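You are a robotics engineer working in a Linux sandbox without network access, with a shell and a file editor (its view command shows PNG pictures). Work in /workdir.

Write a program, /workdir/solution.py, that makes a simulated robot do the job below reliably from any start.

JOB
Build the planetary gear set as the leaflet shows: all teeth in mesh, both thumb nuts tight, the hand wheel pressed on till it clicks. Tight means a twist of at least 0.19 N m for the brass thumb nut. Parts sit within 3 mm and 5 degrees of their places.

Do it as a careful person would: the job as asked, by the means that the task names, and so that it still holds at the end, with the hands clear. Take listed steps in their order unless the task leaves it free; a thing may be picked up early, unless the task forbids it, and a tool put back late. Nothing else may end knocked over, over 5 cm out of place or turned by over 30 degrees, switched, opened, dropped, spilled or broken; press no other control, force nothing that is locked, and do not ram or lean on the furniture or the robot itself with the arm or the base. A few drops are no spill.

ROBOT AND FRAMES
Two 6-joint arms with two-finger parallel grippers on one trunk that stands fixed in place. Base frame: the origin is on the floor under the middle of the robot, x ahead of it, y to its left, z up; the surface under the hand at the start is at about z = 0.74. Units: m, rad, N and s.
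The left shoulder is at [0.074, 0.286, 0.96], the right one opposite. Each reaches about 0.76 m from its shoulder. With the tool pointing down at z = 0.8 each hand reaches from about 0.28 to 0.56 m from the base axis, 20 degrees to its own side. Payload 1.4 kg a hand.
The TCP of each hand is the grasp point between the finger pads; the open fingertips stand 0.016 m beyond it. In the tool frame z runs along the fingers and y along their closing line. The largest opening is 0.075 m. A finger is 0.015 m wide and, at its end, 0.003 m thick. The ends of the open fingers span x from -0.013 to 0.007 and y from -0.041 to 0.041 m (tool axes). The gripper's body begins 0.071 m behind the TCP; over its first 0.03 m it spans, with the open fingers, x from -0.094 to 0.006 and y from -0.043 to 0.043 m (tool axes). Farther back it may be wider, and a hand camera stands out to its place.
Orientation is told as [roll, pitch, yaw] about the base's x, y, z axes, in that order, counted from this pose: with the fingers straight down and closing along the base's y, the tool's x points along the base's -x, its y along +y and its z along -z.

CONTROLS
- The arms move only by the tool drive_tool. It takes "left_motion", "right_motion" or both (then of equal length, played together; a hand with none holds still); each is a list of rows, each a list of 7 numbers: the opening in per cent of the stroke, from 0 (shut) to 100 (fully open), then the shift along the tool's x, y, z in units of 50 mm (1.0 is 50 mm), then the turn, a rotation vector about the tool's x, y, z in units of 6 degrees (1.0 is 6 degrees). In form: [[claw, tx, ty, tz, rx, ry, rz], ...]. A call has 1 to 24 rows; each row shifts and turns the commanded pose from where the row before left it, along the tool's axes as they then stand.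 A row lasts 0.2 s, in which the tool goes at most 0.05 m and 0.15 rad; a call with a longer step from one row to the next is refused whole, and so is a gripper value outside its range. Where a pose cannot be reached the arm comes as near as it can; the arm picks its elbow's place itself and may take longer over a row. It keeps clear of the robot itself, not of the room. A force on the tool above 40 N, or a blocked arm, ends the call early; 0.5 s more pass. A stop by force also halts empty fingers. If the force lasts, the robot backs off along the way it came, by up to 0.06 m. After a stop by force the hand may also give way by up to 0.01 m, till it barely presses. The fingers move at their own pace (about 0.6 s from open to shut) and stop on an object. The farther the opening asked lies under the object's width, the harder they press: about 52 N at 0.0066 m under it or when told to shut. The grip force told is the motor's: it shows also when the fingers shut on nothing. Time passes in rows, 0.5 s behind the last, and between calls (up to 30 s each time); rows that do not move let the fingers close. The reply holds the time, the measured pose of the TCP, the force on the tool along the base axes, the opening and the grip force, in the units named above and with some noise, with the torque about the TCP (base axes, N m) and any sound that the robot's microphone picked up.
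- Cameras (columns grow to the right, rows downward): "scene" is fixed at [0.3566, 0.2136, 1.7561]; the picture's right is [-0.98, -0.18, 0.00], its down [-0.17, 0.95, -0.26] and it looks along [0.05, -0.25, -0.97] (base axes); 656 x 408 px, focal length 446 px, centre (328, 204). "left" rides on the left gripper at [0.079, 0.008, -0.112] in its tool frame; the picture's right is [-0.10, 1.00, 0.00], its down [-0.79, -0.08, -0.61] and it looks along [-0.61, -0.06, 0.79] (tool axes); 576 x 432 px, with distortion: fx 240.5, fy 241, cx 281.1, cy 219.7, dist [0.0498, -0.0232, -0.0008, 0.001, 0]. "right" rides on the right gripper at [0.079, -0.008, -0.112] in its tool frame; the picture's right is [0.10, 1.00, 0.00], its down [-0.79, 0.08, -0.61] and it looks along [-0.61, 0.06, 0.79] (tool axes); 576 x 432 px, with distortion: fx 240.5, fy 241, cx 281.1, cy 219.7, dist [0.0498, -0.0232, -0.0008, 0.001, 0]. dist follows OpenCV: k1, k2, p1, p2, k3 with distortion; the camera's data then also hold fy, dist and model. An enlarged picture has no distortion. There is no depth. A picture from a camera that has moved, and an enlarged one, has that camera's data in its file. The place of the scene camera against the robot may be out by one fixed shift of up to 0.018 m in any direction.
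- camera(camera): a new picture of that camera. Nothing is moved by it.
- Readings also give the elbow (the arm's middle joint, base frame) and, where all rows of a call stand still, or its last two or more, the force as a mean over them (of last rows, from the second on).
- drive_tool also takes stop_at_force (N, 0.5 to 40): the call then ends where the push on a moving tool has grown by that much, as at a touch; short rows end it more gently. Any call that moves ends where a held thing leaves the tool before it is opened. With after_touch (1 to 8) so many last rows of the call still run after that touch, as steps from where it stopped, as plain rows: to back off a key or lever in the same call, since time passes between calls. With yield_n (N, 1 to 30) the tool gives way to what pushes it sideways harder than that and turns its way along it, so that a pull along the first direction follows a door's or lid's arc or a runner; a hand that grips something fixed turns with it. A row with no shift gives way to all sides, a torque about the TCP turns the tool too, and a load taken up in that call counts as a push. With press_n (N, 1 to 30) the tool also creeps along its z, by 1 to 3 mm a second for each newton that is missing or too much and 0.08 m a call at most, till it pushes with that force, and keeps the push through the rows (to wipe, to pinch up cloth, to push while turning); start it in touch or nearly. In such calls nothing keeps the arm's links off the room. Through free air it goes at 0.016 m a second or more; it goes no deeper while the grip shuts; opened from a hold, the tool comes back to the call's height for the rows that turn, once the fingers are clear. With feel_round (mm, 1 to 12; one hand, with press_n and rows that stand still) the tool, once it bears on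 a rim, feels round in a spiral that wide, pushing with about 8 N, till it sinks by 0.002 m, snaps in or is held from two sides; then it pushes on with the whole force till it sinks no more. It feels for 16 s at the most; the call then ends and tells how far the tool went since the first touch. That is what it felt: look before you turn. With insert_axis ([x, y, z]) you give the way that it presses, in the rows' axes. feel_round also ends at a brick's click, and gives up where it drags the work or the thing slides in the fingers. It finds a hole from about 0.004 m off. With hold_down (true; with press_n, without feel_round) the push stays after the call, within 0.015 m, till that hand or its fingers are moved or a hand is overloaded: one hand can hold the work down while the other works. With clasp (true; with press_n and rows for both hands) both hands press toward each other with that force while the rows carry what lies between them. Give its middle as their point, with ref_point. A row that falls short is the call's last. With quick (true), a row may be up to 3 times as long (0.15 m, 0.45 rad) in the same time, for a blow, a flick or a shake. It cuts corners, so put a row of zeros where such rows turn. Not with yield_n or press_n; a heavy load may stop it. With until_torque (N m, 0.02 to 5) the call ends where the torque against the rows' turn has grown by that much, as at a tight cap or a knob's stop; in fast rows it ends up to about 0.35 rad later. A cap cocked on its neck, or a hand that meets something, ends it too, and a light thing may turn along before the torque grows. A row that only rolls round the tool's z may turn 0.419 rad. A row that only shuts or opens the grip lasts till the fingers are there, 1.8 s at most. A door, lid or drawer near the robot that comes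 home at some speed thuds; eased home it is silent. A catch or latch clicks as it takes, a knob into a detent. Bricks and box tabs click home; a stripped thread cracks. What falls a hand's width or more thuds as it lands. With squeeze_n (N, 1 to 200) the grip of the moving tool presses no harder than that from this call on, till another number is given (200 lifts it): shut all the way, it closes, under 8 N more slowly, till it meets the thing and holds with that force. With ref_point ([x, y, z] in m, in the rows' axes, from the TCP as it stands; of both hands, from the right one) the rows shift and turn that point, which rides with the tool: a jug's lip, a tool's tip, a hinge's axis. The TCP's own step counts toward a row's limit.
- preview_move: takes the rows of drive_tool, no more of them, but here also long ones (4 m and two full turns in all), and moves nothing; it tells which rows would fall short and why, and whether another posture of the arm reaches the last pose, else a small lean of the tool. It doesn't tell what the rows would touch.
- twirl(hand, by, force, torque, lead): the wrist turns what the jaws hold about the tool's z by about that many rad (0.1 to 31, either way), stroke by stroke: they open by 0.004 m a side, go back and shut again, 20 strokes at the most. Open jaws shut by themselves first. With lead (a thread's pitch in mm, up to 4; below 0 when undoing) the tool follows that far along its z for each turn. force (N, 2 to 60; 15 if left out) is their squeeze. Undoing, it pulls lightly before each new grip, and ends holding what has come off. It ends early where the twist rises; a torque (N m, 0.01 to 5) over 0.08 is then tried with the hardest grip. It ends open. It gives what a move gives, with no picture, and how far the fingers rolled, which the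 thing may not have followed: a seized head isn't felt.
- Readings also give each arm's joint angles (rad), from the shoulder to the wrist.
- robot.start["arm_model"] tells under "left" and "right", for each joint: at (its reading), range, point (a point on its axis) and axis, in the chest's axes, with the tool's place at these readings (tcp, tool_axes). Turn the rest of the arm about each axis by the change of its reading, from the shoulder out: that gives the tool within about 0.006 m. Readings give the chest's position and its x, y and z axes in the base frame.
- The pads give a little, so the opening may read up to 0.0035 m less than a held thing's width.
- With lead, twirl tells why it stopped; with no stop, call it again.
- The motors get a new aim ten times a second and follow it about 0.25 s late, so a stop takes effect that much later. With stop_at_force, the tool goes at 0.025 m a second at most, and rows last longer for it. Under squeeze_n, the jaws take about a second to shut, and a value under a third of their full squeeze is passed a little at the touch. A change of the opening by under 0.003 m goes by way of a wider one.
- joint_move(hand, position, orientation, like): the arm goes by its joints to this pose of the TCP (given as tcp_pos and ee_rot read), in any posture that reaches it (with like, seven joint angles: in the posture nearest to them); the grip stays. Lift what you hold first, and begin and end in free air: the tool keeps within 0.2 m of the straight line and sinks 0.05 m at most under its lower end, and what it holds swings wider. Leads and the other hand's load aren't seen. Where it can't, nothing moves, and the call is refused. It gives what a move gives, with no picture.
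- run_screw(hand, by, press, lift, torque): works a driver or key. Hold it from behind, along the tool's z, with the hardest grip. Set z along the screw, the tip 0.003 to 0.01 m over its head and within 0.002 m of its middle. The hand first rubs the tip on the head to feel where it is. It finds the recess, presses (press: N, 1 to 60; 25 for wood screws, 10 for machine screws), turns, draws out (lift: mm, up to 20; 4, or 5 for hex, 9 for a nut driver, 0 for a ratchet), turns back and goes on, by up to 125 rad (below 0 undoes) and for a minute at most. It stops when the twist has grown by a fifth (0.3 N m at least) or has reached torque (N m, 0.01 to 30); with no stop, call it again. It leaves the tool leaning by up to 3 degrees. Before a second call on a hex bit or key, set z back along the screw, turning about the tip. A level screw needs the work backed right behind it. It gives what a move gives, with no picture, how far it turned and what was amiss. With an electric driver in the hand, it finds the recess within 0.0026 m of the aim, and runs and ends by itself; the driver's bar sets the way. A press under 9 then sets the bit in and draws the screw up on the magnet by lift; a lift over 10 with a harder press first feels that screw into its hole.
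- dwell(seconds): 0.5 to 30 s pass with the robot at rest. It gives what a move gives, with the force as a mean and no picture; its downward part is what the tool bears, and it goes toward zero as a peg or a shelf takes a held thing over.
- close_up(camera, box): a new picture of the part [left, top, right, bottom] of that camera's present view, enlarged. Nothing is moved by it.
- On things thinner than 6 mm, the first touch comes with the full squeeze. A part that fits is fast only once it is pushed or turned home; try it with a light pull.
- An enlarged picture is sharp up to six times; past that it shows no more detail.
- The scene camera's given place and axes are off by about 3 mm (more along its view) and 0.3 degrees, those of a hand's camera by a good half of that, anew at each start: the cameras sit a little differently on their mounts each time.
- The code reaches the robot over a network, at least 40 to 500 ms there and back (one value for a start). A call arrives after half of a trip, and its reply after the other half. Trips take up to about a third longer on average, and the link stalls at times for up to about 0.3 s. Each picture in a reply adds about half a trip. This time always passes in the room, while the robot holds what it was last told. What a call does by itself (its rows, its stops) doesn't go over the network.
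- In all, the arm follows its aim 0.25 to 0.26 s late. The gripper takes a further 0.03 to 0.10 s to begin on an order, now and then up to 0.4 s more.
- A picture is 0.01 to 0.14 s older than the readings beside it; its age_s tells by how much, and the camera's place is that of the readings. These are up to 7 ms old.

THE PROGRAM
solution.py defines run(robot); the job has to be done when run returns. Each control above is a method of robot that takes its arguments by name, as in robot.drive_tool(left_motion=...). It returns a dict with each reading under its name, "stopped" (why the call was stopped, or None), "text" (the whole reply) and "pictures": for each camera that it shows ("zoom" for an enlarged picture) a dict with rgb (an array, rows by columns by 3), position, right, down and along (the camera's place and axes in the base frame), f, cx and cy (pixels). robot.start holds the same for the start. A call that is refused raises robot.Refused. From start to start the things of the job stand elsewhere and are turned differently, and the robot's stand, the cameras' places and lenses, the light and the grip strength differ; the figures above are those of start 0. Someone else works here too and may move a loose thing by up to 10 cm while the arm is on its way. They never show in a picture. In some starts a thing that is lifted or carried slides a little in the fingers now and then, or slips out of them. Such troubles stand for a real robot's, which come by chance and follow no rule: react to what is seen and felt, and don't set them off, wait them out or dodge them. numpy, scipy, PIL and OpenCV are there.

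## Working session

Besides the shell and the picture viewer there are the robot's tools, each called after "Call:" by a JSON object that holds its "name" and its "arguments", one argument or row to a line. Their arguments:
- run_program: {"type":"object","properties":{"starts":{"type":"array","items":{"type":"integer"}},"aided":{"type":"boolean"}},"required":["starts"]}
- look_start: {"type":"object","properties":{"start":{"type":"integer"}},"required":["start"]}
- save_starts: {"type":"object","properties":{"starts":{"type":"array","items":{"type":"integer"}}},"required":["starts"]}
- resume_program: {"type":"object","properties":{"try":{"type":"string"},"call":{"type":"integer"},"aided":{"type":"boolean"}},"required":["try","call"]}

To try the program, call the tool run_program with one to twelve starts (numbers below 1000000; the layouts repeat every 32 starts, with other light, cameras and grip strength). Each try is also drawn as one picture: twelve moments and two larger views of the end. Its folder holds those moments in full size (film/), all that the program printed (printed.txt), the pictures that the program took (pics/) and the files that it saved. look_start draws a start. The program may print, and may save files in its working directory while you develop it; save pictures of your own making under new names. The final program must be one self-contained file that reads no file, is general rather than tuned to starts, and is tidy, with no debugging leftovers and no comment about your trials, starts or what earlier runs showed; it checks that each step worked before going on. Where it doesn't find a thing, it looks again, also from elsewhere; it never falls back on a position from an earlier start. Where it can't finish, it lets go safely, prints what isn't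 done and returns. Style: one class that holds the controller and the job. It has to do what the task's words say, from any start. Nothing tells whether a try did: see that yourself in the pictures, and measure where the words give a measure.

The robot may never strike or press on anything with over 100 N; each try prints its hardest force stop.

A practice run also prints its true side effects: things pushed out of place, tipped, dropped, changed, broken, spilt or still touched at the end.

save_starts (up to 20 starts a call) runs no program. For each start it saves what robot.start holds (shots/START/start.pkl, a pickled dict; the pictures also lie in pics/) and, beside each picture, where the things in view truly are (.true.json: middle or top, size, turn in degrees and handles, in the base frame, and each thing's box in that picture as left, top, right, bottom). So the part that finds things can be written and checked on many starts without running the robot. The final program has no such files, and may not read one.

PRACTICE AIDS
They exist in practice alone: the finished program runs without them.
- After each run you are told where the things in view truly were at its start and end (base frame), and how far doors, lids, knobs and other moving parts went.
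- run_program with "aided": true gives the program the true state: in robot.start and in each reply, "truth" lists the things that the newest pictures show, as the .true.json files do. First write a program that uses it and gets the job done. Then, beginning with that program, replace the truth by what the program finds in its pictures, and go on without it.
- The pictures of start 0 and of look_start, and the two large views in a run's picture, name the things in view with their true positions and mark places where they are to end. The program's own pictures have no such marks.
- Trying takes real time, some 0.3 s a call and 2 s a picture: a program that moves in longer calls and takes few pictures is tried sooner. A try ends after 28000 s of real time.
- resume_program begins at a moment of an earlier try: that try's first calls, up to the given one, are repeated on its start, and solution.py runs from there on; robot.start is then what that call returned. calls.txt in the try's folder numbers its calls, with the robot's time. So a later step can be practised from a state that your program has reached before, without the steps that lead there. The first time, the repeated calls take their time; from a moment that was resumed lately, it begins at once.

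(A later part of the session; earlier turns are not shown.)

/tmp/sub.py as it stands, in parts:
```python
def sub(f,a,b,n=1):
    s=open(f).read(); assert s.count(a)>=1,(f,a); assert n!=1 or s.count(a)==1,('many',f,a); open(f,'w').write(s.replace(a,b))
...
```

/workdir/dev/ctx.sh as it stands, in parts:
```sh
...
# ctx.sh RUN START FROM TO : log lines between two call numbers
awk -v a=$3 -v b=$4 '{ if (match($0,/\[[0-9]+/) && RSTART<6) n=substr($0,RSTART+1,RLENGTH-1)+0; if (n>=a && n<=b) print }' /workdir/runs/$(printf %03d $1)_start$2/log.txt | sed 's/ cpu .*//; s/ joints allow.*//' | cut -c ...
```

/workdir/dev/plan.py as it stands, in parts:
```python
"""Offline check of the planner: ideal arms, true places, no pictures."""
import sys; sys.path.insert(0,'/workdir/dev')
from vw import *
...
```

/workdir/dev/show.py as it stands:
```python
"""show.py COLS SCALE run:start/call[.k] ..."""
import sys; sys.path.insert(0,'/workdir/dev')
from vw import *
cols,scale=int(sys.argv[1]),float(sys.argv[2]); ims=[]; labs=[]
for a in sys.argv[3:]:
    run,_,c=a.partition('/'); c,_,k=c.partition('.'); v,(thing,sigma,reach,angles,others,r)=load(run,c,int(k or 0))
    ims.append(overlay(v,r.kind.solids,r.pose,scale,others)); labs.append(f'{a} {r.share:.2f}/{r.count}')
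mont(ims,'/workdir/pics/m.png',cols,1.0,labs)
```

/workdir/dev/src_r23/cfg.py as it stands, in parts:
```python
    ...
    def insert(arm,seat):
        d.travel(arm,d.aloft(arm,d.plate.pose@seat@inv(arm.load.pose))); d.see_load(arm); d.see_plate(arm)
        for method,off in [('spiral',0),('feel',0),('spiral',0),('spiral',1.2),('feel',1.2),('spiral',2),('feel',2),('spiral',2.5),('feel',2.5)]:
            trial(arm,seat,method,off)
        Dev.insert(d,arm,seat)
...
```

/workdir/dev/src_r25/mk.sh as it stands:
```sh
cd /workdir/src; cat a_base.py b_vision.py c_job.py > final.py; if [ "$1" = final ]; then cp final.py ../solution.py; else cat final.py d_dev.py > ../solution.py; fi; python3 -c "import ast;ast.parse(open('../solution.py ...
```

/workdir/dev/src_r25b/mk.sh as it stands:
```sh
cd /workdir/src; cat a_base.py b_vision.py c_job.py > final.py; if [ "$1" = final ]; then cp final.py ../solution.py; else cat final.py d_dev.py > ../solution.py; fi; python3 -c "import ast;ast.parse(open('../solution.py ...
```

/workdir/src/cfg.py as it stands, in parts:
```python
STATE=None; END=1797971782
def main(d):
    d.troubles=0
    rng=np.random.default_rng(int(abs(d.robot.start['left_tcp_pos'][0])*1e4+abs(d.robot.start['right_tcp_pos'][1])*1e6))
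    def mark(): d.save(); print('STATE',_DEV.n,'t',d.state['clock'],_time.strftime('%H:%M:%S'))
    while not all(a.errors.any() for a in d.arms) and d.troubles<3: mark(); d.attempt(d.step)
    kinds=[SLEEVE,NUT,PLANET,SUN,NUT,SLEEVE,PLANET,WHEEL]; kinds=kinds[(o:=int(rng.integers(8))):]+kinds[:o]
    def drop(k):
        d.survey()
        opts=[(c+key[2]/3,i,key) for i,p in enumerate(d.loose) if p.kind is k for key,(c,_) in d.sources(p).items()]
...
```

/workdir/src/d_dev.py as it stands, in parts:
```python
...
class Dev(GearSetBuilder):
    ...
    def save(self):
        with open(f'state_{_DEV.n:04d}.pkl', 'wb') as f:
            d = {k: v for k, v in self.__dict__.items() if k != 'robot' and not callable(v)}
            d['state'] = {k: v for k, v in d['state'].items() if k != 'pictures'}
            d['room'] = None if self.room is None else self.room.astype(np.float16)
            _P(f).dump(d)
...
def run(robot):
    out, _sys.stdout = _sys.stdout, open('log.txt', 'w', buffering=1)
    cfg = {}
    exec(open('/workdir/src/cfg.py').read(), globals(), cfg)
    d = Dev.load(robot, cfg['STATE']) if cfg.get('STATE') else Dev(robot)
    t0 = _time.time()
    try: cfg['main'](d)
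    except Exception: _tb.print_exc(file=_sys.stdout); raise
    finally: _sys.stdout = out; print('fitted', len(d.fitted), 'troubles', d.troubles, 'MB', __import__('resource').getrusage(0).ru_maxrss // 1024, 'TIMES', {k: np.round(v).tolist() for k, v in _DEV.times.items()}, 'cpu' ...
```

Call:
{"name": "run_program", "arguments": {
  "starts": [96,98,100,103,105,107],
  "aided": true
}}

```text
start 96: the program crashed; ended at 126 s after 67 calls; force stops 0; side effects: none; picture: runs/026_start96/film.png
truly, at the start (base frame, m): gear plate middle [0.478, -0.077, 0.77], turned 70.0 degrees; sun gear middle [0.441, 0.101, 0.764], turned 158.0 degrees; planet gear middle [0.426, -0.295, 0.752], turned -76.0 degrees; planet gear middle [0.641, -0.191, 0.752], turned -30.0 degrees; planet gear middle [0.346, -0.325, 0.752], turned -142.0 degrees; planet gear middle [0.668, -0.292, 0.752], turned -38.0 degrees; ring gear middle [0.582, 0.19, 0.751], turned 152.0 degrees; spacer sleeve middle [0.445, 0.32, 0.754], turned 40.0 degrees; spacer sleeve middle [0.382, 0.163, 0.754], turned 104.0 degrees; gear bridge middle [0.32, -0.161, 0.744], turned -83.0 degrees; brass thumb nut middle [0.573, -0.335, 0.747], turned -37.0 degrees; brass thumb nut middle [0.627, -0.117, 0.747], turned -166.0 degrees; hand wheel middle [0.527, -0.269, 0.748], turned -8.0 degrees
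truly, at the end (base frame, m): gear plate middle [0.478, -0.077, 0.77], turned 70.0 degrees; sun gear middle [0.441, 0.101, 0.764], turned 158.0 degrees; planet gear middle [0.426, -0.295, 0.752], turned -76.0 degrees; planet gear middle [0.641, -0.191, 0.752], turned -30.0 degrees; planet gear middle [0.346, -0.325, 0.752], turned -142.0 degrees; planet gear middle [0.668, -0.292, 0.752], turned -38.0 degrees; ring gear middle [0.582, 0.19, 0.751], turned 152.0 degrees; spacer sleeve middle [0.445, 0.32, 0.754], turned 40.0 degrees; spacer sleeve middle [0.382, 0.163, 0.754], turned 104.0 degrees; gear bridge middle [0.32, -0.161, 0.744], turned -83.0 degrees; brass thumb nut middle [0.573, -0.335, 0.747], turned -37.0 degrees; brass thumb nut middle [0.627, -0.117, 0.747], turned -166.0 degrees; hand wheel middle [0.527, -0.269, 0.748], turned -8.0 degrees
fitted 0 troubles 0 MB 191 TIMES {'drive_tool': [30.0, 106.0, 126.0], 'close_up': [35.0, 43.0, 0.0], 'camera': [2.0, 3.0, 0.0]} cpu 23 wall 177 20:20:04
Traceback (most recent call last):
  File "solution.py", line 1856, in run
    try: cfg['main'](d)
         ~~~~~~~~~~~^^^
  File "<string>", line 21, in main
NameError: name 'END' is not defined

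start 98: the program crashed; ended at 140 s after 67 calls; force stops 0; side effects: none; picture: runs/026_start98/film.png
truly, at the start (base frame, m): gear plate middle [0.481, -0.011, 0.77], turned -91.0 degrees; sun gear middle [0.299, 0.122, 0.764], turned 55.0 degrees; planet gear middle [0.479, -0.212, 0.752], turned -94.0 degrees; planet gear middle [0.365, -0.252, 0.752], turned 92.0 degrees; planet gear middle [0.282, 0.045, 0.752], turned -58.0 degrees; planet gear middle [0.368, -0.179, 0.752], turned -105.0 degrees; ring gear middle [0.54, 0.241, 0.751], turned -40.0 degrees; spacer sleeve middle [0.388, 0.132, 0.754], turned 109.0 degrees; spacer sleeve middle [0.367, 0.087, 0.754], turned 91.0 degrees; gear bridge middle [0.648, 0.035, 0.744], turned -96.0 degrees; brass thumb nut middle [0.425, -0.248, 0.747], turned 98.0 degrees; brass thumb nut middle [0.349, -0.079, 0.747], turned -142.0 degrees; hand wheel middle [0.571, -0.216, 0.748], turned 73.0 degrees
truly, at the end (base frame, m): gear plate middle [0.481, -0.011, 0.77], turned -91.0 degrees; sun gear middle [0.299, 0.122, 0.764], turned 55.0 degrees; planet gear middle [0.479, -0.212, 0.752], turned -94.0 degrees; planet gear middle [0.365, -0.252, 0.752], turned 92.0 degrees; planet gear middle [0.282, 0.045, 0.752], turned -58.0 degrees; planet gear middle [0.368, -0.179, 0.752], turned -105.0 degrees; ring gear middle [0.54, 0.241, 0.751], turned -40.0 degrees; spacer sleeve middle [0.388, 0.132, 0.754], turned 109.0 degrees; spacer sleeve middle [0.367, 0.087, 0.754], turned 91.0 degrees; gear bridge middle [0.648, 0.035, 0.744], turned -96.0 degrees; brass thumb nut middle [0.425, -0.248, 0.747], turned 98.0 degrees; brass thumb nut middle [0.349, -0.079, 0.747], turned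 -142.0 degrees; hand wheel middle [0.571, -0.216, 0.748], turned 73.0 degrees
fitted 0 troubles 0 MB 194 TIMES {'drive_tool': [30.0, 116.0, 140.0], 'close_up': [35.0, 48.0, 0.0], 'camera': [2.0, 4.0, 0.0]} cpu 24 wall 194 20:19:31
Traceback (most recent call last):
  File "solution.py", line 1856, in run
    try: cfg['main'](d)
         ~~~~~~~~~~~^^^
  File "<string>", line 21, in main
NameError: name 'END' is not defined

start 100: the program crashed; ended at 135 s after 69 calls; force stops 0; side effects: none; picture: runs/026_start100/film.png
truly, at the start (base frame, m): gear plate middle [0.571, -0.005, 0.77], turned 31.0 degrees; sun gear middle [0.371, 0.194, 0.764], turned 117.0 degrees; planet gear middle [0.329, -0.057, 0.752], turned -64.0 degrees; planet gear middle [0.318, -0.248, 0.752], turned 128.0 degrees; planet gear middle [0.621, -0.26, 0.752], turned 130.0 degrees; planet gear middle [0.47, -0.187, 0.752], turned 79.0 degrees; ring gear middle [0.547, 0.22, 0.751], turned -75.0 degrees; spacer sleeve middle [0.335, 0.122, 0.754], turned 129.0 degrees; spacer sleeve middle [0.348, 0.305, 0.754], turned 97.0 degrees; gear bridge middle [0.405, -0.048, 0.744], turned 91.0 degrees; brass thumb nut middle [0.534, -0.183, 0.747], turned -154.0 degrees; brass thumb nut middle [0.363, -0.176, 0.747], turned 89.0 degrees; hand wheel middle [0.43, -0.268, 0.748], turned -55.0 degrees
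truly, at the end (base frame, m): gear plate middle [0.571, -0.005, 0.77], turned 31.0 degrees; sun gear middle [0.371, 0.194, 0.764], turned 117.0 degrees; planet gear middle [0.329, -0.057, 0.752], turned -64.0 degrees; planet gear middle [0.318, -0.248, 0.752], turned 128.0 degrees; planet gear middle [0.621, -0.26, 0.752], turned 130.0 degrees; planet gear middle [0.47, -0.187, 0.752], turned 79.0 degrees; ring gear middle [0.547, 0.22, 0.751], turned -75.0 degrees; spacer sleeve middle [0.335, 0.122, 0.754], turned 129.0 degrees; spacer sleeve middle [0.348, 0.305, 0.754], turned 97.0 degrees; gear bridge middle [0.405, -0.048, 0.744], turned 91.0 degrees; brass thumb nut middle [0.534, -0.183, 0.747], turned -154.0 degrees; brass thumb nut middle [0.363, -0.176, 0.747], turned 89.0 degrees; hand wheel middle [0.43, -0.268, 0.748], turned -55.0 degrees
fitted 0 troubles 0 MB 192 TIMES {'drive_tool': [32.0, 116.0, 134.0], 'close_up': [35.0, 42.0, 0.0], 'camera': [2.0, 3.0, 0.0]} cpu 23 wall 187 20:19:32
Traceback (most recent call last):
  File "solution.py", line 1856, in run
    try: cfg['main'](d)
         ~~~~~~~~~~~^^^
  File "<string>", line 21, in main
NameError: name 'END' is not defined

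start 103: the program crashed; ended at 150 s after 68 calls; force stops 0; side effects: none; picture: runs/026_start103/film.png
truly, at the start (base frame, m): gear plate middle [0.455, 0.041, 0.77], turned -78.0 degrees; sun gear middle [0.297, 0.288, 0.764], turned -82.0 degrees; planet gear middle [0.405, -0.233, 0.752], turned 68.0 degrees; planet gear middle [0.255, -0.104, 0.752], turned -65.0 degrees; planet gear middle [0.511, -0.189, 0.752], turned 165.0 degrees; planet gear middle [0.268, -0.204, 0.752], turned 65.0 degrees; ring gear middle [0.505, 0.309, 0.751], turned 128.0 degrees; spacer sleeve middle [0.194, 0.174, 0.754], turned -119.0 degrees; spacer sleeve middle [0.217, 0.265, 0.754], turned 177.0 degrees; gear bridge middle [0.286, 0.12, 0.744], turned 110.0 degrees; brass thumb nut middle [0.45, -0.136, 0.747], turned -149.0 degrees; brass thumb nut middle [0.331, -0.124, 0.747], turned 46.0 degrees; hand wheel middle [0.58, -0.193, 0.748], turned -11.0 degrees; gear set leaflet middle [0.734, 0.022, 0.873], turned -94.0 degrees
truly, at the end (base frame, m): gear plate middle [0.455, 0.041, 0.77], turned -78.0 degrees; sun gear middle [0.297, 0.288, 0.764], turned -82.0 degrees; planet gear middle [0.405, -0.233, 0.752], turned 68.0 degrees; planet gear middle [0.255, -0.104, 0.752], turned -65.0 degrees; planet gear middle [0.511, -0.189, 0.752], turned 165.0 degrees; planet gear middle [0.268, -0.204, 0.752], turned 65.0 degrees; ring gear middle [0.505, 0.309, 0.751], turned 128.0 degrees; spacer sleeve middle [0.194, 0.174, 0.754], turned -119.0 degrees; spacer sleeve middle [0.217, 0.265, 0.754], turned 177.0 degrees; gear bridge middle [0.286, 0.12, 0.744], turned 110.0 degrees; brass thumb nut middle [0.45, -0.136, 0.747], turned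 -149.0 degrees; brass thumb nut middle [0.331, -0.124, 0.747], turned 46.0 degrees; hand wheel middle [0.58, -0.193, 0.748], turned -11.0 degrees
fitted 0 troubles 0 MB 192 TIMES {'drive_tool': [31.0, 124.0, 149.0], 'close_up': [35.0, 52.0, 0.0], 'camera': [2.0, 4.0, 0.0]} cpu 23 wall 204 20:19:32
Traceback (most recent call last):
  File "solution.py", line 1856, in run
    try: cfg['main'](d)
         ~~~~~~~~~~~^^^
  File "<string>", line 21, in main
NameError: name 'END' is not defined

start 105: the program crashed; ended at 129 s after 67 calls; force stops 0; side effects: none; picture: runs/026_start105/film.png
truly, at the start (base frame, m): gear plate middle [0.609, -0.017, 0.77], turned 125.0 degrees; sun gear middle [0.341, 0.049, 0.764], turned -70.0 degrees; planet gear middle [0.218, -0.14, 0.752], turned -151.0 degrees; planet gear middle [0.363, -0.284, 0.752], turned -130.0 degrees; planet gear middle [0.436, -0.032, 0.752], turned 47.0 degrees; planet gear middle [0.364, -0.052, 0.752], turned 149.0 degrees; ring gear middle [0.661, 0.3, 0.751], turned -26.0 degrees; spacer sleeve middle [0.617, 0.17, 0.754], turned -91.0 degrees; spacer sleeve middle [0.54, 0.252, 0.754], turned 121.0 degrees; gear bridge middle [0.487, 0.104, 0.744], turned -138.0 degrees; brass thumb nut middle [0.36, -0.19, 0.747], turned 145.0 degrees; brass thumb nut middle [0.488, -0.162, 0.747], turned 49.0 degrees; hand wheel middle [0.575, -0.198, 0.748], turned 172.0 degrees
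truly, at the end (base frame, m): gear plate middle [0.609, -0.017, 0.77], turned 125.0 degrees; sun gear middle [0.341, 0.049, 0.764], turned -70.0 degrees; planet gear middle [0.218, -0.14, 0.752], turned -151.0 degrees; planet gear middle [0.363, -0.284, 0.752], turned -130.0 degrees; planet gear middle [0.436, -0.032, 0.752], turned 47.0 degrees; planet gear middle [0.364, -0.052, 0.752], turned 149.0 degrees; ring gear middle [0.661, 0.3, 0.751], turned -26.0 degrees; spacer sleeve middle [0.617, 0.17, 0.754], turned -91.0 degrees; spacer sleeve middle [0.54, 0.252, 0.754], turned 121.0 degrees; gear bridge middle [0.487, 0.104, 0.744], turned -138.0 degrees; brass thumb nut middle [0.36, -0.19, 0.747], turned 145.0 degrees; brass thumb nut middle [0.488, -0.162, 0.747], turned 49.0 degrees; hand wheel middle [0.575, -0.198, 0.748], turned 172.0 degrees; idler block middle [0.084, -0.749, 0.75], turned -127.0 degrees; extruder cover middle [0.166, -0.781, 0.744], turned -139.0 degrees
fitted 0 troubles 0 MB 192 TIMES {'drive_tool': [30.0, 111.0, 129.0], 'close_up': [35.0, 46.0, 0.0], 'camera': [2.0, 4.0, 0.0]} cpu 24 wall 188 20:19:31
Traceback (most recent call last):
  File "solution.py", line 1856, in run
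    try: cfg['main'](d)
         ~~~~~~~~~~~^^^
  File "<string>", line 21, in main
NameError: name 'END' is not defined

start 107: the program crashed; ended at 130 s after 68 calls; force stops 0; side effects: none; picture: runs/026_start107/film.png
truly, at the start (base frame, m): gear plate middle [0.501, -0.076, 0.77], turned -85.0 degrees; sun gear middle [0.659, 0.045, 0.764], turned 162.0 degrees; planet gear middle [0.46, -0.253, 0.752], turned -93.0 degrees; planet gear middle [0.337, -0.345, 0.752], turned -24.0 degrees; planet gear middle [0.547, -0.256, 0.752], turned -104.0 degrees; planet gear middle [0.477, -0.349, 0.752], turned -20.0 degrees; ring gear middle [0.612, 0.217, 0.751], turned 176.0 degrees; spacer sleeve middle [0.253, 0.121, 0.754], turned 133.0 degrees; spacer sleeve middle [0.269, 0.074, 0.754], turned -81.0 degrees; gear bridge middle [0.346, -0.049, 0.744], turned -100.0 degrees; brass thumb nut middle [0.302, -0.21, 0.747], turned -165.0 degrees; brass thumb nut middle [0.622, -0.28, 0.747], turned -12.0 degrees; hand wheel middle [0.667, -0.115, 0.748], turned 21.0 degrees
truly, at the end (base frame, m): gear plate middle [0.501, -0.076, 0.77], turned -85.0 degrees; sun gear middle [0.659, 0.045, 0.764], turned 162.0 degrees; planet gear middle [0.46, -0.253, 0.752], turned -93.0 degrees; planet gear middle [0.337, -0.345, 0.752], turned -24.0 degrees; planet gear middle [0.547, -0.256, 0.752], turned -104.0 degrees; planet gear middle [0.477, -0.349, 0.752], turned -20.0 degrees; ring gear middle [0.612, 0.217, 0.751], turned 176.0 degrees; spacer sleeve middle [0.253, 0.121, 0.754], turned 133.0 degrees; spacer sleeve middle [0.269, 0.074, 0.754], turned -81.0 degrees; gear bridge middle [0.346, -0.049, 0.744], turned -100.0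 degrees; brass thumb nut middle [0.302, -0.21, 0.747], turned -165.0 degrees; brass thumb nut middle [0.622, -0.28, 0.747], turned -12.0 degrees; hand wheel middle [0.667, -0.115, 0.748], turned 21.0 degrees
fitted 0 troubles 0 MB 193 TIMES {'drive_tool': [31.0, 112.0, 130.0], 'close_up': [35.0, 41.0, 0.0], 'camera': [2.0, 2.0, 0.0]} cpu 24 wall 181 20:20:03
Traceback (most recent call last):
  File "solution.py", line 1856, in run
    try: cfg['main'](d)
         ~~~~~~~~~~~^^^
  File "<string>", line 21, in main
NameError: name 'END' is not defined
```

```bash
cd /workdir; sed -i 's/^def main(d):/def main(d,END=END):/; s/    rng=np.random.default_rng(.*/    rng=np.random.default_rng(int(abs(d.arms[0].mount[0,3])*1e7+d.state["clock"]*10+abs(d.state["right_tcp_pos"][1])*1e6))/' dev/exp_drop.py; cat > dev/exp.sh <<'EOF'
#!/bin/sh
# exp.sh FILE RUN:START CALL MINUTES
if [ "$2" = 0 ]; then S=None; else S="'/workdir/runs/$(printf %03d ${2%%:*})_start${2##*:}/state_$(printf %04d $3).pkl'"; fi
(echo "STATE=$S; END=$(( $(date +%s) + 60*$4 ))"; cat /workdir/dev/$1.py) > /workdir/src/cfg.py; sh /workdir/src/mk.sh
EOF
ls runs/026_start96/ | head -20; python3 - <<'EOF'
import sys; sys.path.insert(0,'/workdir/dev')
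from sub import *
sub(D,"""    except Exception: _tb.print_exc(file=_sys.stdout); raise
""","""    except Exception: _tb.print_exc(file=_sys.stdout); print('CRASH', file=out); d.save()
""")
EOF
sh dev/exp.sh exp_drop 0 0 12
```

```text
calls.txt
film
film.png
log.txt
pics
printed.txt
solution.py
state_0000.pkl
truth.txt
v
```

Call:
{"name": "run_program", "arguments": {
  "starts": [96,103],
  "aided": true
}}

```text
start 96: the program ran to its end; ended at 477 s after 261 calls; force stops 0; side effects: none; picture: runs/027_start96/film.png
truly, at the start (base frame, m): gear plate middle [0.478, -0.077, 0.77], turned 70.0 degrees; sun gear middle [0.441, 0.101, 0.764], turned 158.0 degrees; planet gear middle [0.426, -0.295, 0.752], turned -76.0 degrees; planet gear middle [0.641, -0.191, 0.752], turned -30.0 degrees; planet gear middle [0.346, -0.325, 0.752], turned -142.0 degrees; planet gear middle [0.668, -0.292, 0.752], turned -38.0 degrees; ring gear middle [0.582, 0.19, 0.751], turned 152.0 degrees; spacer sleeve middle [0.445, 0.32, 0.754], turned 40.0 degrees; spacer sleeve middle [0.382, 0.163, 0.754], turned 104.0 degrees; gear bridge middle [0.32, -0.161, 0.744], turned -83.0 degrees; brass thumb nut middle [0.573, -0.335, 0.747], turned -37.0 degrees; brass thumb nut middle [0.627, -0.117, 0.747], turned -166.0 degrees; hand wheel middle [0.527, -0.269, 0.748], turned -8.0 degrees
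truly, at the end (base frame, m): gear plate middle [0.478, -0.077, 0.77], turned 70.0 degrees; sun gear middle [0.389, 0.267, 0.764], turned -19.0 degrees; planet gear middle [0.426, -0.295, 0.752], turned -76.0 degrees; planet gear middle [0.641, -0.191, 0.752], turned -30.0 degrees; planet gear middle [0.563, -0.309, 0.752], turned -47.0 degrees; planet gear middle [0.668, -0.292, 0.752], turned -38.0 degrees; ring gear middle [0.582, 0.19, 0.751], turned 152.0 degrees; spacer sleeve middle [0.445, 0.32, 0.754], turned 40.0 degrees; spacer sleeve middle [0.382, 0.163, 0.754], turned 104.0 degrees; gear bridge middle [0.32, -0.161, 0.744], turned -83.0 degrees; brass thumb nut middle [0.351, 0.031, 0.747], turned -64.0 degrees; brass thumb nut middle [0.627, -0.117, 0.747], turned -166.0 degrees; hand wheel middle [0.527, -0.269, 0.748], turned -8.0 degrees
fitted 0 troubles 0 MB 202 TIMES {'drive_tool': [160.0, 512.0, 477.0], 'close_up': [99.0, 113.0, 0.0], 'camera': [2.0, 4.0, 0.0]} cpu 92 wall 717 20:24:23

start 103: the program ran to its end; ended at 694 s after 328 calls; force stops 0; side effects: gears knob is still touched; picture: runs/027_start103/film.png
truly, at the start (base frame, m): gear plate middle [0.455, 0.041, 0.77], turned -78.0 degrees; sun gear middle [0.297, 0.288, 0.764], turned -82.0 degrees; planet gear middle [0.405, -0.233, 0.752], turned 68.0 degrees; planet gear middle [0.255, -0.104, 0.752], turned -65.0 degrees; planet gear middle [0.511, -0.189, 0.752], turned 165.0 degrees; planet gear middle [0.268, -0.204, 0.752], turned 65.0 degrees; ring gear middle [0.505, 0.309, 0.751], turned 128.0 degrees; spacer sleeve middle [0.194, 0.174, 0.754], turned -119.0 degrees; spacer sleeve middle [0.217, 0.265, 0.754], turned 177.0 degrees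; gear bridge middle [0.286, 0.12, 0.744], turned 110.0 degrees; brass thumb nut middle [0.45, -0.136, 0.747], turned -149.0 degrees; brass thumb nut middle [0.331, -0.124, 0.747], turned 46.0 degrees; hand wheel middle [0.58, -0.193, 0.748], turned -11.0 degrees; gear set leaflet middle [0.734, 0.022, 0.873], turned -94.0 degrees
truly, at the end (base frame, m): gear plate middle [0.455, 0.041, 0.77], turned -78.0 degrees; sun gear middle [0.297, 0.288, 0.764], turned -82.0 degrees; planet gear middle [0.405, -0.233, 0.752], turned 68.0 degrees; planet gear middle [0.255, -0.104, 0.752], turned -65.0 degrees; planet gear middle [0.511, -0.189, 0.752], turned 165.0 degrees; planet gear middle [0.268, -0.204, 0.752], turned 65.0 degrees; ring gear middle [0.505, 0.309, 0.751], turned 128.0 degrees; spacer sleeve middle [0.194, 0.174, 0.754], turned -119.0 degrees; spacer sleeve middle [0.217, 0.265, 0.754], turned 177.0 degrees; gear bridge middle [0.286, 0.12, 0.744], turned 110.0 degrees; brass thumb nut middle [0.45, -0.136, 0.747], turned -149.0 degrees; brass thumb nut middle [0.331, -0.124, 0.747], turned 46.0 degrees; hand wheel middle [0.33, -0.039, 0.777], turned -137.0 degrees; gear set leaflet middle [0.734, 0.022, 0.873], turned -94.0 degrees
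fitted 0 troubles 0 MB 199 TIMES {'drive_tool': [221.0, 695.0, 694.0], 'close_up': [105.0, 144.0, 0.0], 'camera': [2.0, 4.0, 0.0]} cpu 88 wall 927 20:24:21
```

```bash
cd /workdir; for s in 96 103; do echo "== $s"; grep -v "settle\|descend\|STATE\|calibrate_arm\| plate " runs/027_start$s/log.txt | sed 's/survey (.*cpu/survey cpu/' | cut -c1-200; done
```

```text
== 96
[0-6] survey cpu 1.4
[7-10] survey cpu 1.5
[67-70] survey cpu 1.2
   [73] thumb nut 0.96/228 d [ 2.1 -0.9  0.4] r [-0.3 -0.2  5.8] at (574.1 -336.5 740.4 yaw 5.8 lean 0.4) TRUE [-1.1  1.4 -0.4] tilt 0
   [76] thumb nut 0.97/232 d [-1.3 -0.5 -0.2] r [ 0.3 -0.1 -0.2] at (572.8 -337.0 740.1 yaw 5.6 lean 0.3) TRUE [ 0.2  2.  -0.1] tilt 0
   [79] thumb nut 0.98/233 d [ 0.4  0.1 -0.1] r [-0.1  0.4 -0. ] at (573.3 -336.9 740.0 yaw -114.4 lean 0.4) TRUE [-0.2  1.9 -0. ] tilt 0
   [85] thumb nut 0.99/167 d [-0.8  0.5 -0.1] r [-0.2  1.  -0. ] at (570.2 -335.0 754.2 yaw -114.4 lean 1.5) TRUE [-0.4  1.1 -0.1] tilt 2
[76-85] take thumb nut lean 0 (1, 0, -20) cost 11.2 w 24.8 cpu 0.3
[70-85] pick thumb nut right tilt 20 cost 11.2 w 24.8 cpu 0.8
DROP thumb nut  (380.0 67.7 839.0 yaw 46.8 lean 79.6)
[88-93] survey cpu 1.3
   [96] FALLEN thumb nut 0.90/258 at (357.3 40.4 754.5 yaw 7.4 lean 179.8) low 740.5 TRUE [ 0.7  0.6 -0.5] tilt 180
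   [98] thumb nut 0.95/245 d [-0.7  1.9  1.1] r [-0.1  0.2 -0.4] at (356.6 42.4 755.6 yaw 7.9 lean 180.0) TRUE [ 1.4 -1.4 -1.6] tilt 180
   [101] thumb nut 0.93/238 d [-0.7  0.  -1. ] r [-0.2  0.1 -0.3] at (355.9 42.4 754.7 yaw 7.7 lean 179.8) TRUE [ 2.1 -1.4 -0.7] tilt 180
   [107] thumb nut 0.94/181 d [ 2.8 -3.5 -0.8] r [ 0.2 -0.2 -2.4] at (357.5 41.4 770.2 yaw 9.9 lean 179.4) TRUE [ 0.5  1.5 -0.2] tilt 179
[98-107] take thumb nut lean 180 (0, None, 50) cost 41.3 w 24.4 cpu 0.4
   [109] thumb nut 0.93/180 d [ 0.7 -0.2 -0.2] r [-0.1  0.  -0.2] at (377.5 266.9 828.8 yaw 125.2 lean 95.1) TRUE [ 2.9 -0.5  1.9] tilt 95
[107-116] put_down (375.9 265.2 753.8 yaw 125.8 lean 94.6) tool [45.2 35.   0.4] r 318 cpu 0.2
[116-120] survey cpu 1.4
   [122] FALLEN thumb nut 0.89/234 at (380.1 265.0 751.4 yaw 129.1 lean 90.2) low 738.6 TRUE [ 1.3 -0.6  1.6] tilt 90
   [126] thumb nut 0.97/225 d [-0.9 -0.2  1.6] r [-0.3  0.1 -5.2] at (379.3 264.8 753.0 yaw 129.1 lean 90.4) TRUE [ 2.2 -0.4  0. ] tilt 90
   [129] thumb nut 0.97/229 d [-1.1 -0.2  0.1] r [-0.8 -0.2 -5.3] at (378.1 264.6 753.1 yaw 129.3 lean 91.2) TRUE [ 3.3 -0.2  0.1] tilt 90
   [137] thumb nut 0.92/154 d [-0.4  0.4 -0.1] r [-0.5  0.3 -4.5] at (375.7 261.6 762.5 yaw 129.0 lean 90.6) TRUE [ 3.8 -0.2 -0.5] tilt 89
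[126-137] take thumb nut lean 91 (1, None, 50) cost 3.0 w 24.4 cpu 0.3
   [139] thumb nut 0.98/165 d [-0.6 -0.4 -1.1] r [ 0.7 -0.3 -0.5] at (344.2 28.6 808.0 yaw 38.4 lean 12.4) TRUE [ 1.9  0.3 -1.9] tilt 12
[137-146] put_down (349.0 31.6 741.5 yaw 38.4 lean 12.7) tool [-89.9  27.8  -0.5] r 440 cpu 0.2
[146-151] survey cpu 1.4
   [154] FALLEN thumb nut 0.96/225 at (349.8 30.5 739.9 yaw -1.8 lean 0.5) low 739.8 TRUE [1.2 0.6 0.1] tilt 0
RESULT thumb nut steps 3 left 0 [0, 0]
[154-159] survey cpu 1.4
   [161] planet gear 0.91/321 d [-1.3 -0.4  0.5] r [-0.1  0.2  8.3] at (343.8 -327.4 740.5 yaw 8.3 lean 0.3) TRUE [ 2.1  2.3 -0.5] tilt 0
   [164] planet gear 0.99/319 d [-0.1  0.8  0.5] r [-0.3  0.1  0.2] at (343.7 -326.6 741.0 yaw -21.5 lean 0.4) TRUE [ 2.2  1.5 -1. ] tilt 0
   [170] planet gear 0.98/196 d [ 0.2 -0.4 -0.1] r [-0.2  0.3  0.1] at (342.5 -327.3 758.8 yaw -21.5 lean 0.9) TRUE [ 1.3  2.3 -0.8] tilt 1
[161-170] take planet gear lean 0 (1, 1, -20) cost 8.0 w 16.9 cpu 0.3
[159-170] pick planet gear right tilt 20 cost 8.0 w 16.9 cpu 0.6
DROP planet gear  (626.3 -311.5 837.9 yaw -53.9 lean 78.3)
[172-176] survey cpu 1.4
   [179] FALLEN planet gear 0.94/282 at (666.3 -293.3 738.2 yaw -7.5 lean 0.4) low 738.1 TRUE [1.6 1.2 1.8] tilt 0
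RESULT planet gear steps 1 left 0 [0, 0, 180, 0]
[179-184] survey cpu 1.2
   [187] sun gear 0.91/373 d [-1.9  1.  -0.4] r [0.1 0.2 8.1] at (438.1 101.5 739.6 yaw 8.1 lean 0.2) TRUE [ 2.8 -0.5  0.6] tilt 0
   [190] sun gear 0.90/370 d [ 1.6 -0.8  1. ] r [ 0.1  0.  -0.3] at (439.7 100.7 740.6 yaw 7.8 lean 0.1) TRUE [ 1.3  0.3 -0.4] tilt 0
   [193] sun gear 0.96/349 d [ 0.3  0.9 -0.7] r [-0.1  0.   0.1] at (440.0 101.6 739.9 yaw -112.0 lean 0.1) TRUE [ 0.9 -0.6  0.3] tilt 0
   [199] sun gear 0.97/219 d [ 1.4 -0.5  0.3] r [ 0.7  0.2 -0.5] at (440.0 103.0 756.5 yaw -112.4 lean 0.4) TRUE [ 1.1  0.1 -0.3] tilt 0
[190-199] take sun gear lean 0 (0, 1, -20) cost 8.6 w 13.2 cpu 0.4
[184-199] pick sun gear left tilt 20 cost 8.6 w 13.2 cpu 1.0
DROP sun gear  (597.1 325.4 834.8 yaw -44.8 lean 74.8)
[201-205] survey cpu 1.1
   [207] FALLEN sun gear 0.77/174 at (499.2 319.0 761.8 yaw 148.8 lean 115.2) low 737.7 TRUE [ 2.3 -0.8  2.3] tilt 115
   [209] sun gear 0.79/172 d [-1.1  1.4  1.8] r [-0.   0.3 -0.1] at (498.1 320.5 763.6 yaw 149.4 lean 115.5) TRUE [ 3.5 -2.3  0.7] tilt 115
   [212] sun gear 0.84/184 d [-0.3  0.  -0.2] r [ 0.  -0.1 -0.2] at (497.8 320.5 763.3 yaw 149.4 lean 115.4) TRUE [ 3.7 -2.3  0.9] tilt 115
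   [218] sun gear 0.86/155 d [-0.4  0.1 -0.3] r [ 0.3 -1.1 -0.6] at (495.1 320.6 779.6 yaw 149.8 lean 115.3) TRUE [ 3.4 -1.2 -0.4] tilt 114
[209-218] take sun gear lean 115 (0, None, 0) cost 43.6 w 38.9 cpu 0.4
   [220] sun gear 0.76/136 d [ 0.5 -0.6 -0.5] r [0.2 0.1 0. ] at (374.3 272.5 838.2 yaw 97.1 lean 114.9) TRUE [ 1.3  0.4 -0.2] tilt 114
[218-227] put_down (374.7 271.9 763.6 yaw 96.1 lean 114.4) tool [-45.    0.1   0.1] r 316 cpu 0.2
[227-231] survey cpu 1.3
   [233] FALLEN sun gear 0.74/172 at (375.6 271.9 762.7 yaw 61.6 lean 114.6) low 739.0 TRUE [ 1.8 -1.1  0.2] tilt 114
   [235] sun gear 0.72/169 d [-0.9 -0.1 -0.5] r [ 0.2 -0.9  0.1] at (374.7 271.8 762.2 yaw 60.6 lean 114.2) TRUE [ 2.9 -0.7  0.6] tilt 114
   [238] sun gear 0.73/153 d [ 0.3 -0.3  0.9] r [0.4 0.7 0.4] at (375.0 271.5 763.1 yaw 61.2 lean 114.9) TRUE [ 2.6 -0.6 -0. ] tilt 114
   [246] sun gear 0.27/41 d [-1.   1.3 -0. ] r [ 0.7 -2.5  1.1] at (372.6 273.1 782.0 yaw 58.0 lean 113.8) TRUE [-3.4 10.6  0.6] tilt 114
[235-246] take sun gear lean 115 (0, None, -28) cost 6.8 w 13.6 cpu 0.4
   [248] sun gear 0.23/33 d [-1.  -0.2 -0.1] r [ 0.8 -0.1 -0.6] at (366.0 266.7 828.0 yaw 44.0 lean 36.5) TRUE [ -2.    3.  -13.2] tilt 35
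[246-255] put_down (368.6 266.3 751.4 yaw 44.6 lean 35.7) tool [ -0.4 -57.7   0.3] r 310 cpu 0.2
[255-259] survey cpu 1.3
   [261] FALLEN sun gear 0.90/336 at (386.9 267.7 739.9 yaw 10.8 lean 0.4) low 739.7 TRUE [ 2.2 -0.7  0.3] tilt 0
RESULT sun gear steps 3 left 0 [0]
== 103
[0-6] survey cpu 1.2
[7-10] survey cpu 1.5
[68-71] survey cpu 1.4
   [74] hand wheel 0.95/138 d [ 0.3 -0.5 -1.1] r [-0.1 -0.  -7.4] at (583.7 -197.9 738.9 yaw -7.4 lean 0.1) TRUE [-3.7  4.9  1.1] tilt 0
   [77] hand wheel 0.94/138 d [ 0.8 -1.2  0.2] r [ 0.2  0.1 -0.2] at (584.5 -199.1 739.1 yaw -7.6 lean 0.2) TRUE [-4.5  6.1  0.9] tilt 0
   [80] hand wheel 0.99/145 d [-0.2 -0.5 -0.1] r [ 0.  -0.2 -0. ] at (584.3 -199.6 739.0 yaw 121.0 lean 0.2) TRUE [-4.3  6.6  1. ] tilt 0
   [88] hand wheel 1.00/106 d [ 1.1  1.6 -0.4] r [0.3 0.2 0.3] at (582.8 -199.3 752.4 yaw 121.3 lean 1.0) TRUE [-4.9  6.2  0.7] tilt 1
[77-88] take hand wheel lean 0 (1, 0, -20) cost 11.2 w 40.2 cpu 0.3
[71-88] pick hand wheel right tilt 20 cost 11.2 w 40.2 cpu 0.8
DROP hand wheel  (351.0 -43.2 836.8 yaw 43.6 lean 78.4)
[90-94] survey cpu 1.4
   [97] FALLEN hand wheel 0.99/153 at (307.4 -73.1 756.5 yaw 93.5 lean 179.6) low 740.4 TRUE [-2.4  5.2 -0.5] tilt 180
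   [101] hand wheel 0.99/158 d [ 0.   1.  -0.3] r [ 0.3  0.4 -0.1] at (307.4 -72.1 756.2 yaw 93.6 lean 179.7) TRUE [-2.3  4.1 -0.2] tilt 180
   [104] hand wheel 0.97/148 d [0.3 0.  0.3] r [-0.1  0.1 -0.1] at (307.7 -72.0 756.5 yaw 93.6 lean 179.8) TRUE [-2.7  4.  -0.5] tilt 180
   [112] hand wheel 0.99/121 d [ 1.8 -1.   0.3] r [ 0.1  0.2 -0.2] at (309.4 -72.8 774.6 yaw 93.7 lean 179.5) TRUE [-4.4  3.7 -0.6] tilt 180
[101-112] take hand wheel lean 180 (1, None, 50) cost 40.7 w 40.4 cpu 0.3
   [114] hand wheel 0.98/120 d [0.9 0.5 0.4] r [ 0.1 -0.1 -0.1] at (343.5 -44.1 838.8 yaw 35.8 lean 94.8) TRUE [-2.1  5.1 -0.1] tilt 95
[112-121] put_down (341.1 -45.8 761.9 yaw 35.8 lean 94.7) tool [-90.4  34.9   0.2] r 379 cpu 0.2
[121-125] survey cpu 1.5
   [128] FALLEN hand wheel 0.99/159 at (344.8 -46.8 760.4 yaw 41.8 lean 89.5) low 739.7 TRUE [-4.4  4.8  0.5] tilt 90
   [133] hand wheel 0.99/155 d [-1.  -0.8 -0.7] r [-0.4 -0.2  2.6] at (343.7 -47.6 759.7 yaw 42.1 lean 89.9) TRUE [-3.4  5.7  1.3] tilt 90
   [136] hand wheel 0.99/150 d [ 0.6 -0.1  0.5] r [-0.3 -0.5  2.7] at (344.3 -47.7 760.2 yaw 42.6 lean 90.4) TRUE [-3.9  5.8  0.9] tilt 90
   [144] hand wheel 1.00/89 d [ 0.4 -0.5 -0.3] r [-0.   1.3  3.3] at (343.6 -46.2 777.8 yaw 41.2 lean 89.5) TRUE [-3.4  6.2  1.1] tilt 89
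[133-144] take hand wheel lean 90 (0, None, 50) cost 2.8 w 40.1 cpu 0.3
   [146] hand wheel 1.00/90 d [0.5 0.2 0.1] r [ 0.2 -0.   0.1] at (359.4 199.6 821.9 yaw 93.8 lean 11.3) TRUE [-3.9  5.  -0.7] tilt 11
[144-153] put_down (359.2 198.2 744.0 yaw 93.7 lean 11.0) tool [44.9 28.1  0.2] r 316 cpu 0.1
[153-157] survey cpu 1.6
   [159] FALLEN hand wheel 1.00/154 at (357.2 198.4 755.7 yaw 42.1 lean 179.5) low 739.5 TRUE [-4.3  4.6  0.3] tilt 0
   [163] hand wheel 0.97/156 d [-1.3  0.3 -0.6] r [ 0.5 -0.7  0.1] at (355.8 198.6 755.1 yaw 42.0 lean 179.6) TRUE [-2.8  4.4  0.9] tilt 0
   [166] hand wheel 0.97/156 d [ 0.5 -0.3  0.2] r [0.  0.  0.1] at (356.4 198.3 755.4 yaw 41.9 lean 179.6) TRUE [-3.3  4.6  0.6] tilt 0
   [173] hand wheel 0.99/119 d [1.3 0.7 0.7] r [ 0.3  0.1 -0. ] at (356.9 198.6 770.5 yaw 42.1 lean 179.2) TRUE [-2.7  3.5 -0.5] tilt 1
[163-173] take hand wheel lean 180 (1, None, 50) cost 40.9 w 40.1 cpu 0.3
   [175] hand wheel 0.99/118 d [1.  0.6 0.3] r [-0.1  0.1  0.1] at (341.0 -45.2 836.1 yaw -129.2 lean 95.4) TRUE [-2.6  4.3 -0.4] tilt 85
[173-182] put_down (341.1 -45.9 762.4 yaw -129.4 lean 95.3) tool [-90.3  35.   -0.5] r 379 cpu 0.1
[182-186] survey cpu 1.1
   [189] FALLEN hand wheel 0.97/155 at (333.5 -35.6 760.5 yaw -137.6 lean 89.7) low 739.5 TRUE [-2.9  5.5  0.5] tilt 90
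   [194] hand wheel 1.00/161 d [-0.6  0.4  0.7] r [-0.3  0.2 -0.6] at (332.8 -35.2 761.1 yaw -137.8 lean 89.9) TRUE [-2.2  5.1 -0.2] tilt 90
   [197] hand wheel 0.99/160 d [-0.   0.1 -0.4] r [ 0.2  0.  -0.4] at (332.8 -35.1 760.8 yaw -137.9 lean 89.7) TRUE [-2.2  5.   0.2] tilt 90
   [203] hand wheel 0.95/109 d [1.5 0.5 0.1] r [-0.   0.4 -0.1] at (333.7 -33.6 778.2 yaw -138.2 lean 89.7) TRUE [-2.1  3.5 -0.2] tilt 90
[194-203] take hand wheel lean 90 (1, None, -35) cost 3.2 w 40.1 cpu 0.2
   [205] hand wheel 1.00/117 d [0.2 0.2 0.1] r [-0.5 -0.1  0.1] at (328.9 -58.8 817.0 yaw -66.9 lean 5.0) TRUE [-4.5  5.4  0.1] tilt 4
[203-212] put_down (328.4 -59.8 741.7 yaw -66.8 lean 4.6) tool [ -0.6 -50.9  -0.5] r 360 cpu 0.1
[212-216] survey cpu 1.3
   [219] FALLEN hand wheel 0.99/157 at (330.8 -56.4 756.3 yaw -41.5 lean 179.3) low 740.1 TRUE [-2.8  5.5 -0.3] tilt 0
   [224] hand wheel 0.99/159 d [-0.3  1.5 -0.1] r [ 0.5 -0.5 -0.3] at (330.5 -54.9 756.2 yaw -41.3 lean 179.8) TRUE [-2.5  3.9 -0.2] tilt 0
   [227] hand wheel 0.98/158 d [-0.1  0.5 -0.1] r [ 0.1 -0.1 -0.3] at (330.4 -54.4 756.1 yaw -41.2 lean 179.8) TRUE [-2.4  3.4 -0.1] tilt 0
   [235] hand wheel 0.99/120 d [0.8 0.4 0.3] r [ 0.1 -0.1 -0. ] at (328.8 -54.0 773.3 yaw -41.5 lean 179.4) TRUE [-2.7  3.  -0.3] tilt 0
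[224-235] take hand wheel lean 180 (1, None, 50) cost 40.8 w 39.8 cpu 0.3
   [238] hand wheel 0.99/121 d [1.  0.4 0.5] r [ 0.1 -0.1  0. ] at (340.2 -43.2 836.3 yaw -143.0 lean 94.5) TRUE [-2.9  5.3  0.4] tilt 86
[235-245] put_down (340.4 -45.1 762.0 yaw -143.2 lean 94.3) tool [-90.2  35.1  -0.5] r 379 cpu 0.1
[245-249] survey cpu 1.2
   [252] FALLEN hand wheel 0.98/158 at (343.9 -44.3 761.8 yaw -138.6 lean 92.9) low 740.0 TRUE [-3.6  5.4 -0.4] tilt 88
   [257] hand wheel 0.99/155 d [-1.1 -0.9 -1.9] r [-0.7  0.5 -4. ] at (342.8 -45.3 759.8 yaw -137.9 lean 92.2) TRUE [-2.5  6.3  1.5] tilt 88
   [260] hand wheel 0.98/150 d [ 0.  -0.4  0.5] r [ 0.4  0.1 -4. ] at (342.9 -45.7 760.3 yaw -137.8 lean 92.5) TRUE [-2.5  6.8  1. ] tilt 88
   [266] hand wheel 0.89/94 d [-0.6 -1.1  0. ] r [-0.3 -0.5 -3.1] at (342.1 -44.0 777.1 yaw -138.1 lean 91.8) TRUE [-3.8  6.1  1.1] tilt 88
[257-266] take hand wheel lean 93 (0, None, 50) cost 3.3 w 40.2 cpu 0.2
   [268] hand wheel 0.97/103 d [-0.7  0.4 -0.1] r [-0.2 -0.4 -0.1] at (365.4 209.0 818.2 yaw 166.1 lean 7.5) TRUE [-2.9  6.  -0.2] tilt 172
[266-275] put_down (366.7 208.6 742.7 yaw 166.1 lean 7.4) tool [-90.4  34.8  -0.7] r 320 cpu 0.1
[275-280] survey cpu 1.4
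   [282] FALLEN hand wheel 0.99/155 at (365.3 212.0 756.2 yaw 88.8 lean 179.6) low 740.1 TRUE [-3.3  5.  -0.2] tilt 180
   [286] hand wheel 0.99/159 d [-0.8  0.7 -0.8] r [ 0.8 -0.1  0.1] at (364.5 212.7 755.4 yaw 88.7 lean 179.6) TRUE [-2.5  4.3  0.6] tilt 180
   [289] hand wheel 0.98/158 d [ 0.8 -0.9  0.2] r [0.  0.1 0.2] at (365.3 211.9 755.7 yaw 88.6 lean 179.6) TRUE [-3.3  5.1  0.3] tilt 180
   [296] hand wheel 0.99/122 d [1.6 0.9 0.2] r [-1.2 -0.4 -0. ] at (365.8 211.9 771.4 yaw 88.9 lean 179.1) TRUE [-2.8  4.2  0.6] tilt 179
[286-296] take hand wheel lean 180 (1, None, 50) cost 40.9 w 40.2 cpu 0.3
   [298] hand wheel 0.99/122 d [1.2 0.8 0.4] r [ 0.  -0.   0.2] at (340.5 -43.7 836.1 yaw 26.3 lean 94.8) TRUE [-3.   5.  -0.4] tilt 95
[296-305] put_down (340.4 -44.7 762.0 yaw 26.5 lean 94.8) tool [-90.2  34.9  -0. ] r 379 cpu 0.1
[305-310] survey cpu 1.4
   [313] FALLEN hand wheel 0.99/160 at (327.3 -38.7 760.5 yaw 43.6 lean 89.7) low 739.5 TRUE [-2.8  5.5  0.5] tilt 90
   [318] hand wheel 1.00/162 d [-0.4  1.2  0.3] r [ 0.3 -0.   0.4] at (326.9 -37.5 760.8 yaw 43.6 lean 90.0) TRUE [-2.4  4.3  0.2] tilt 90
   [321] hand wheel 1.00/159 d [-0.3  0.1  0. ] r [0.  0.1 0.3] at (326.6 -37.4 760.8 yaw 43.7 lean 90.1) TRUE [-2.1  4.2  0.2] tilt 90
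   [328] hand wheel 1.00/116 d [1.7 0.  0.2] r [ 0.6 -0.4  0.3] at (326.1 -37.4 777.1 yaw 43.3 lean 90.3) TRUE [-1.5  4.3 -0.1] tilt 89
[318-328] take hand wheel lean 90 (1, None, -35) cost 3.2 w 40.0 cpu 0.3
RESULT hand wheel steps 8 left 0 [89]
```

```bash
cd /workdir; python3 dev/show.py 4 0.7 27:103/97 27:103/104 27:103/128 27:103/136 27:103/159 27:103/197 27:103/260 27:96/246
```

```text
(no output)
```

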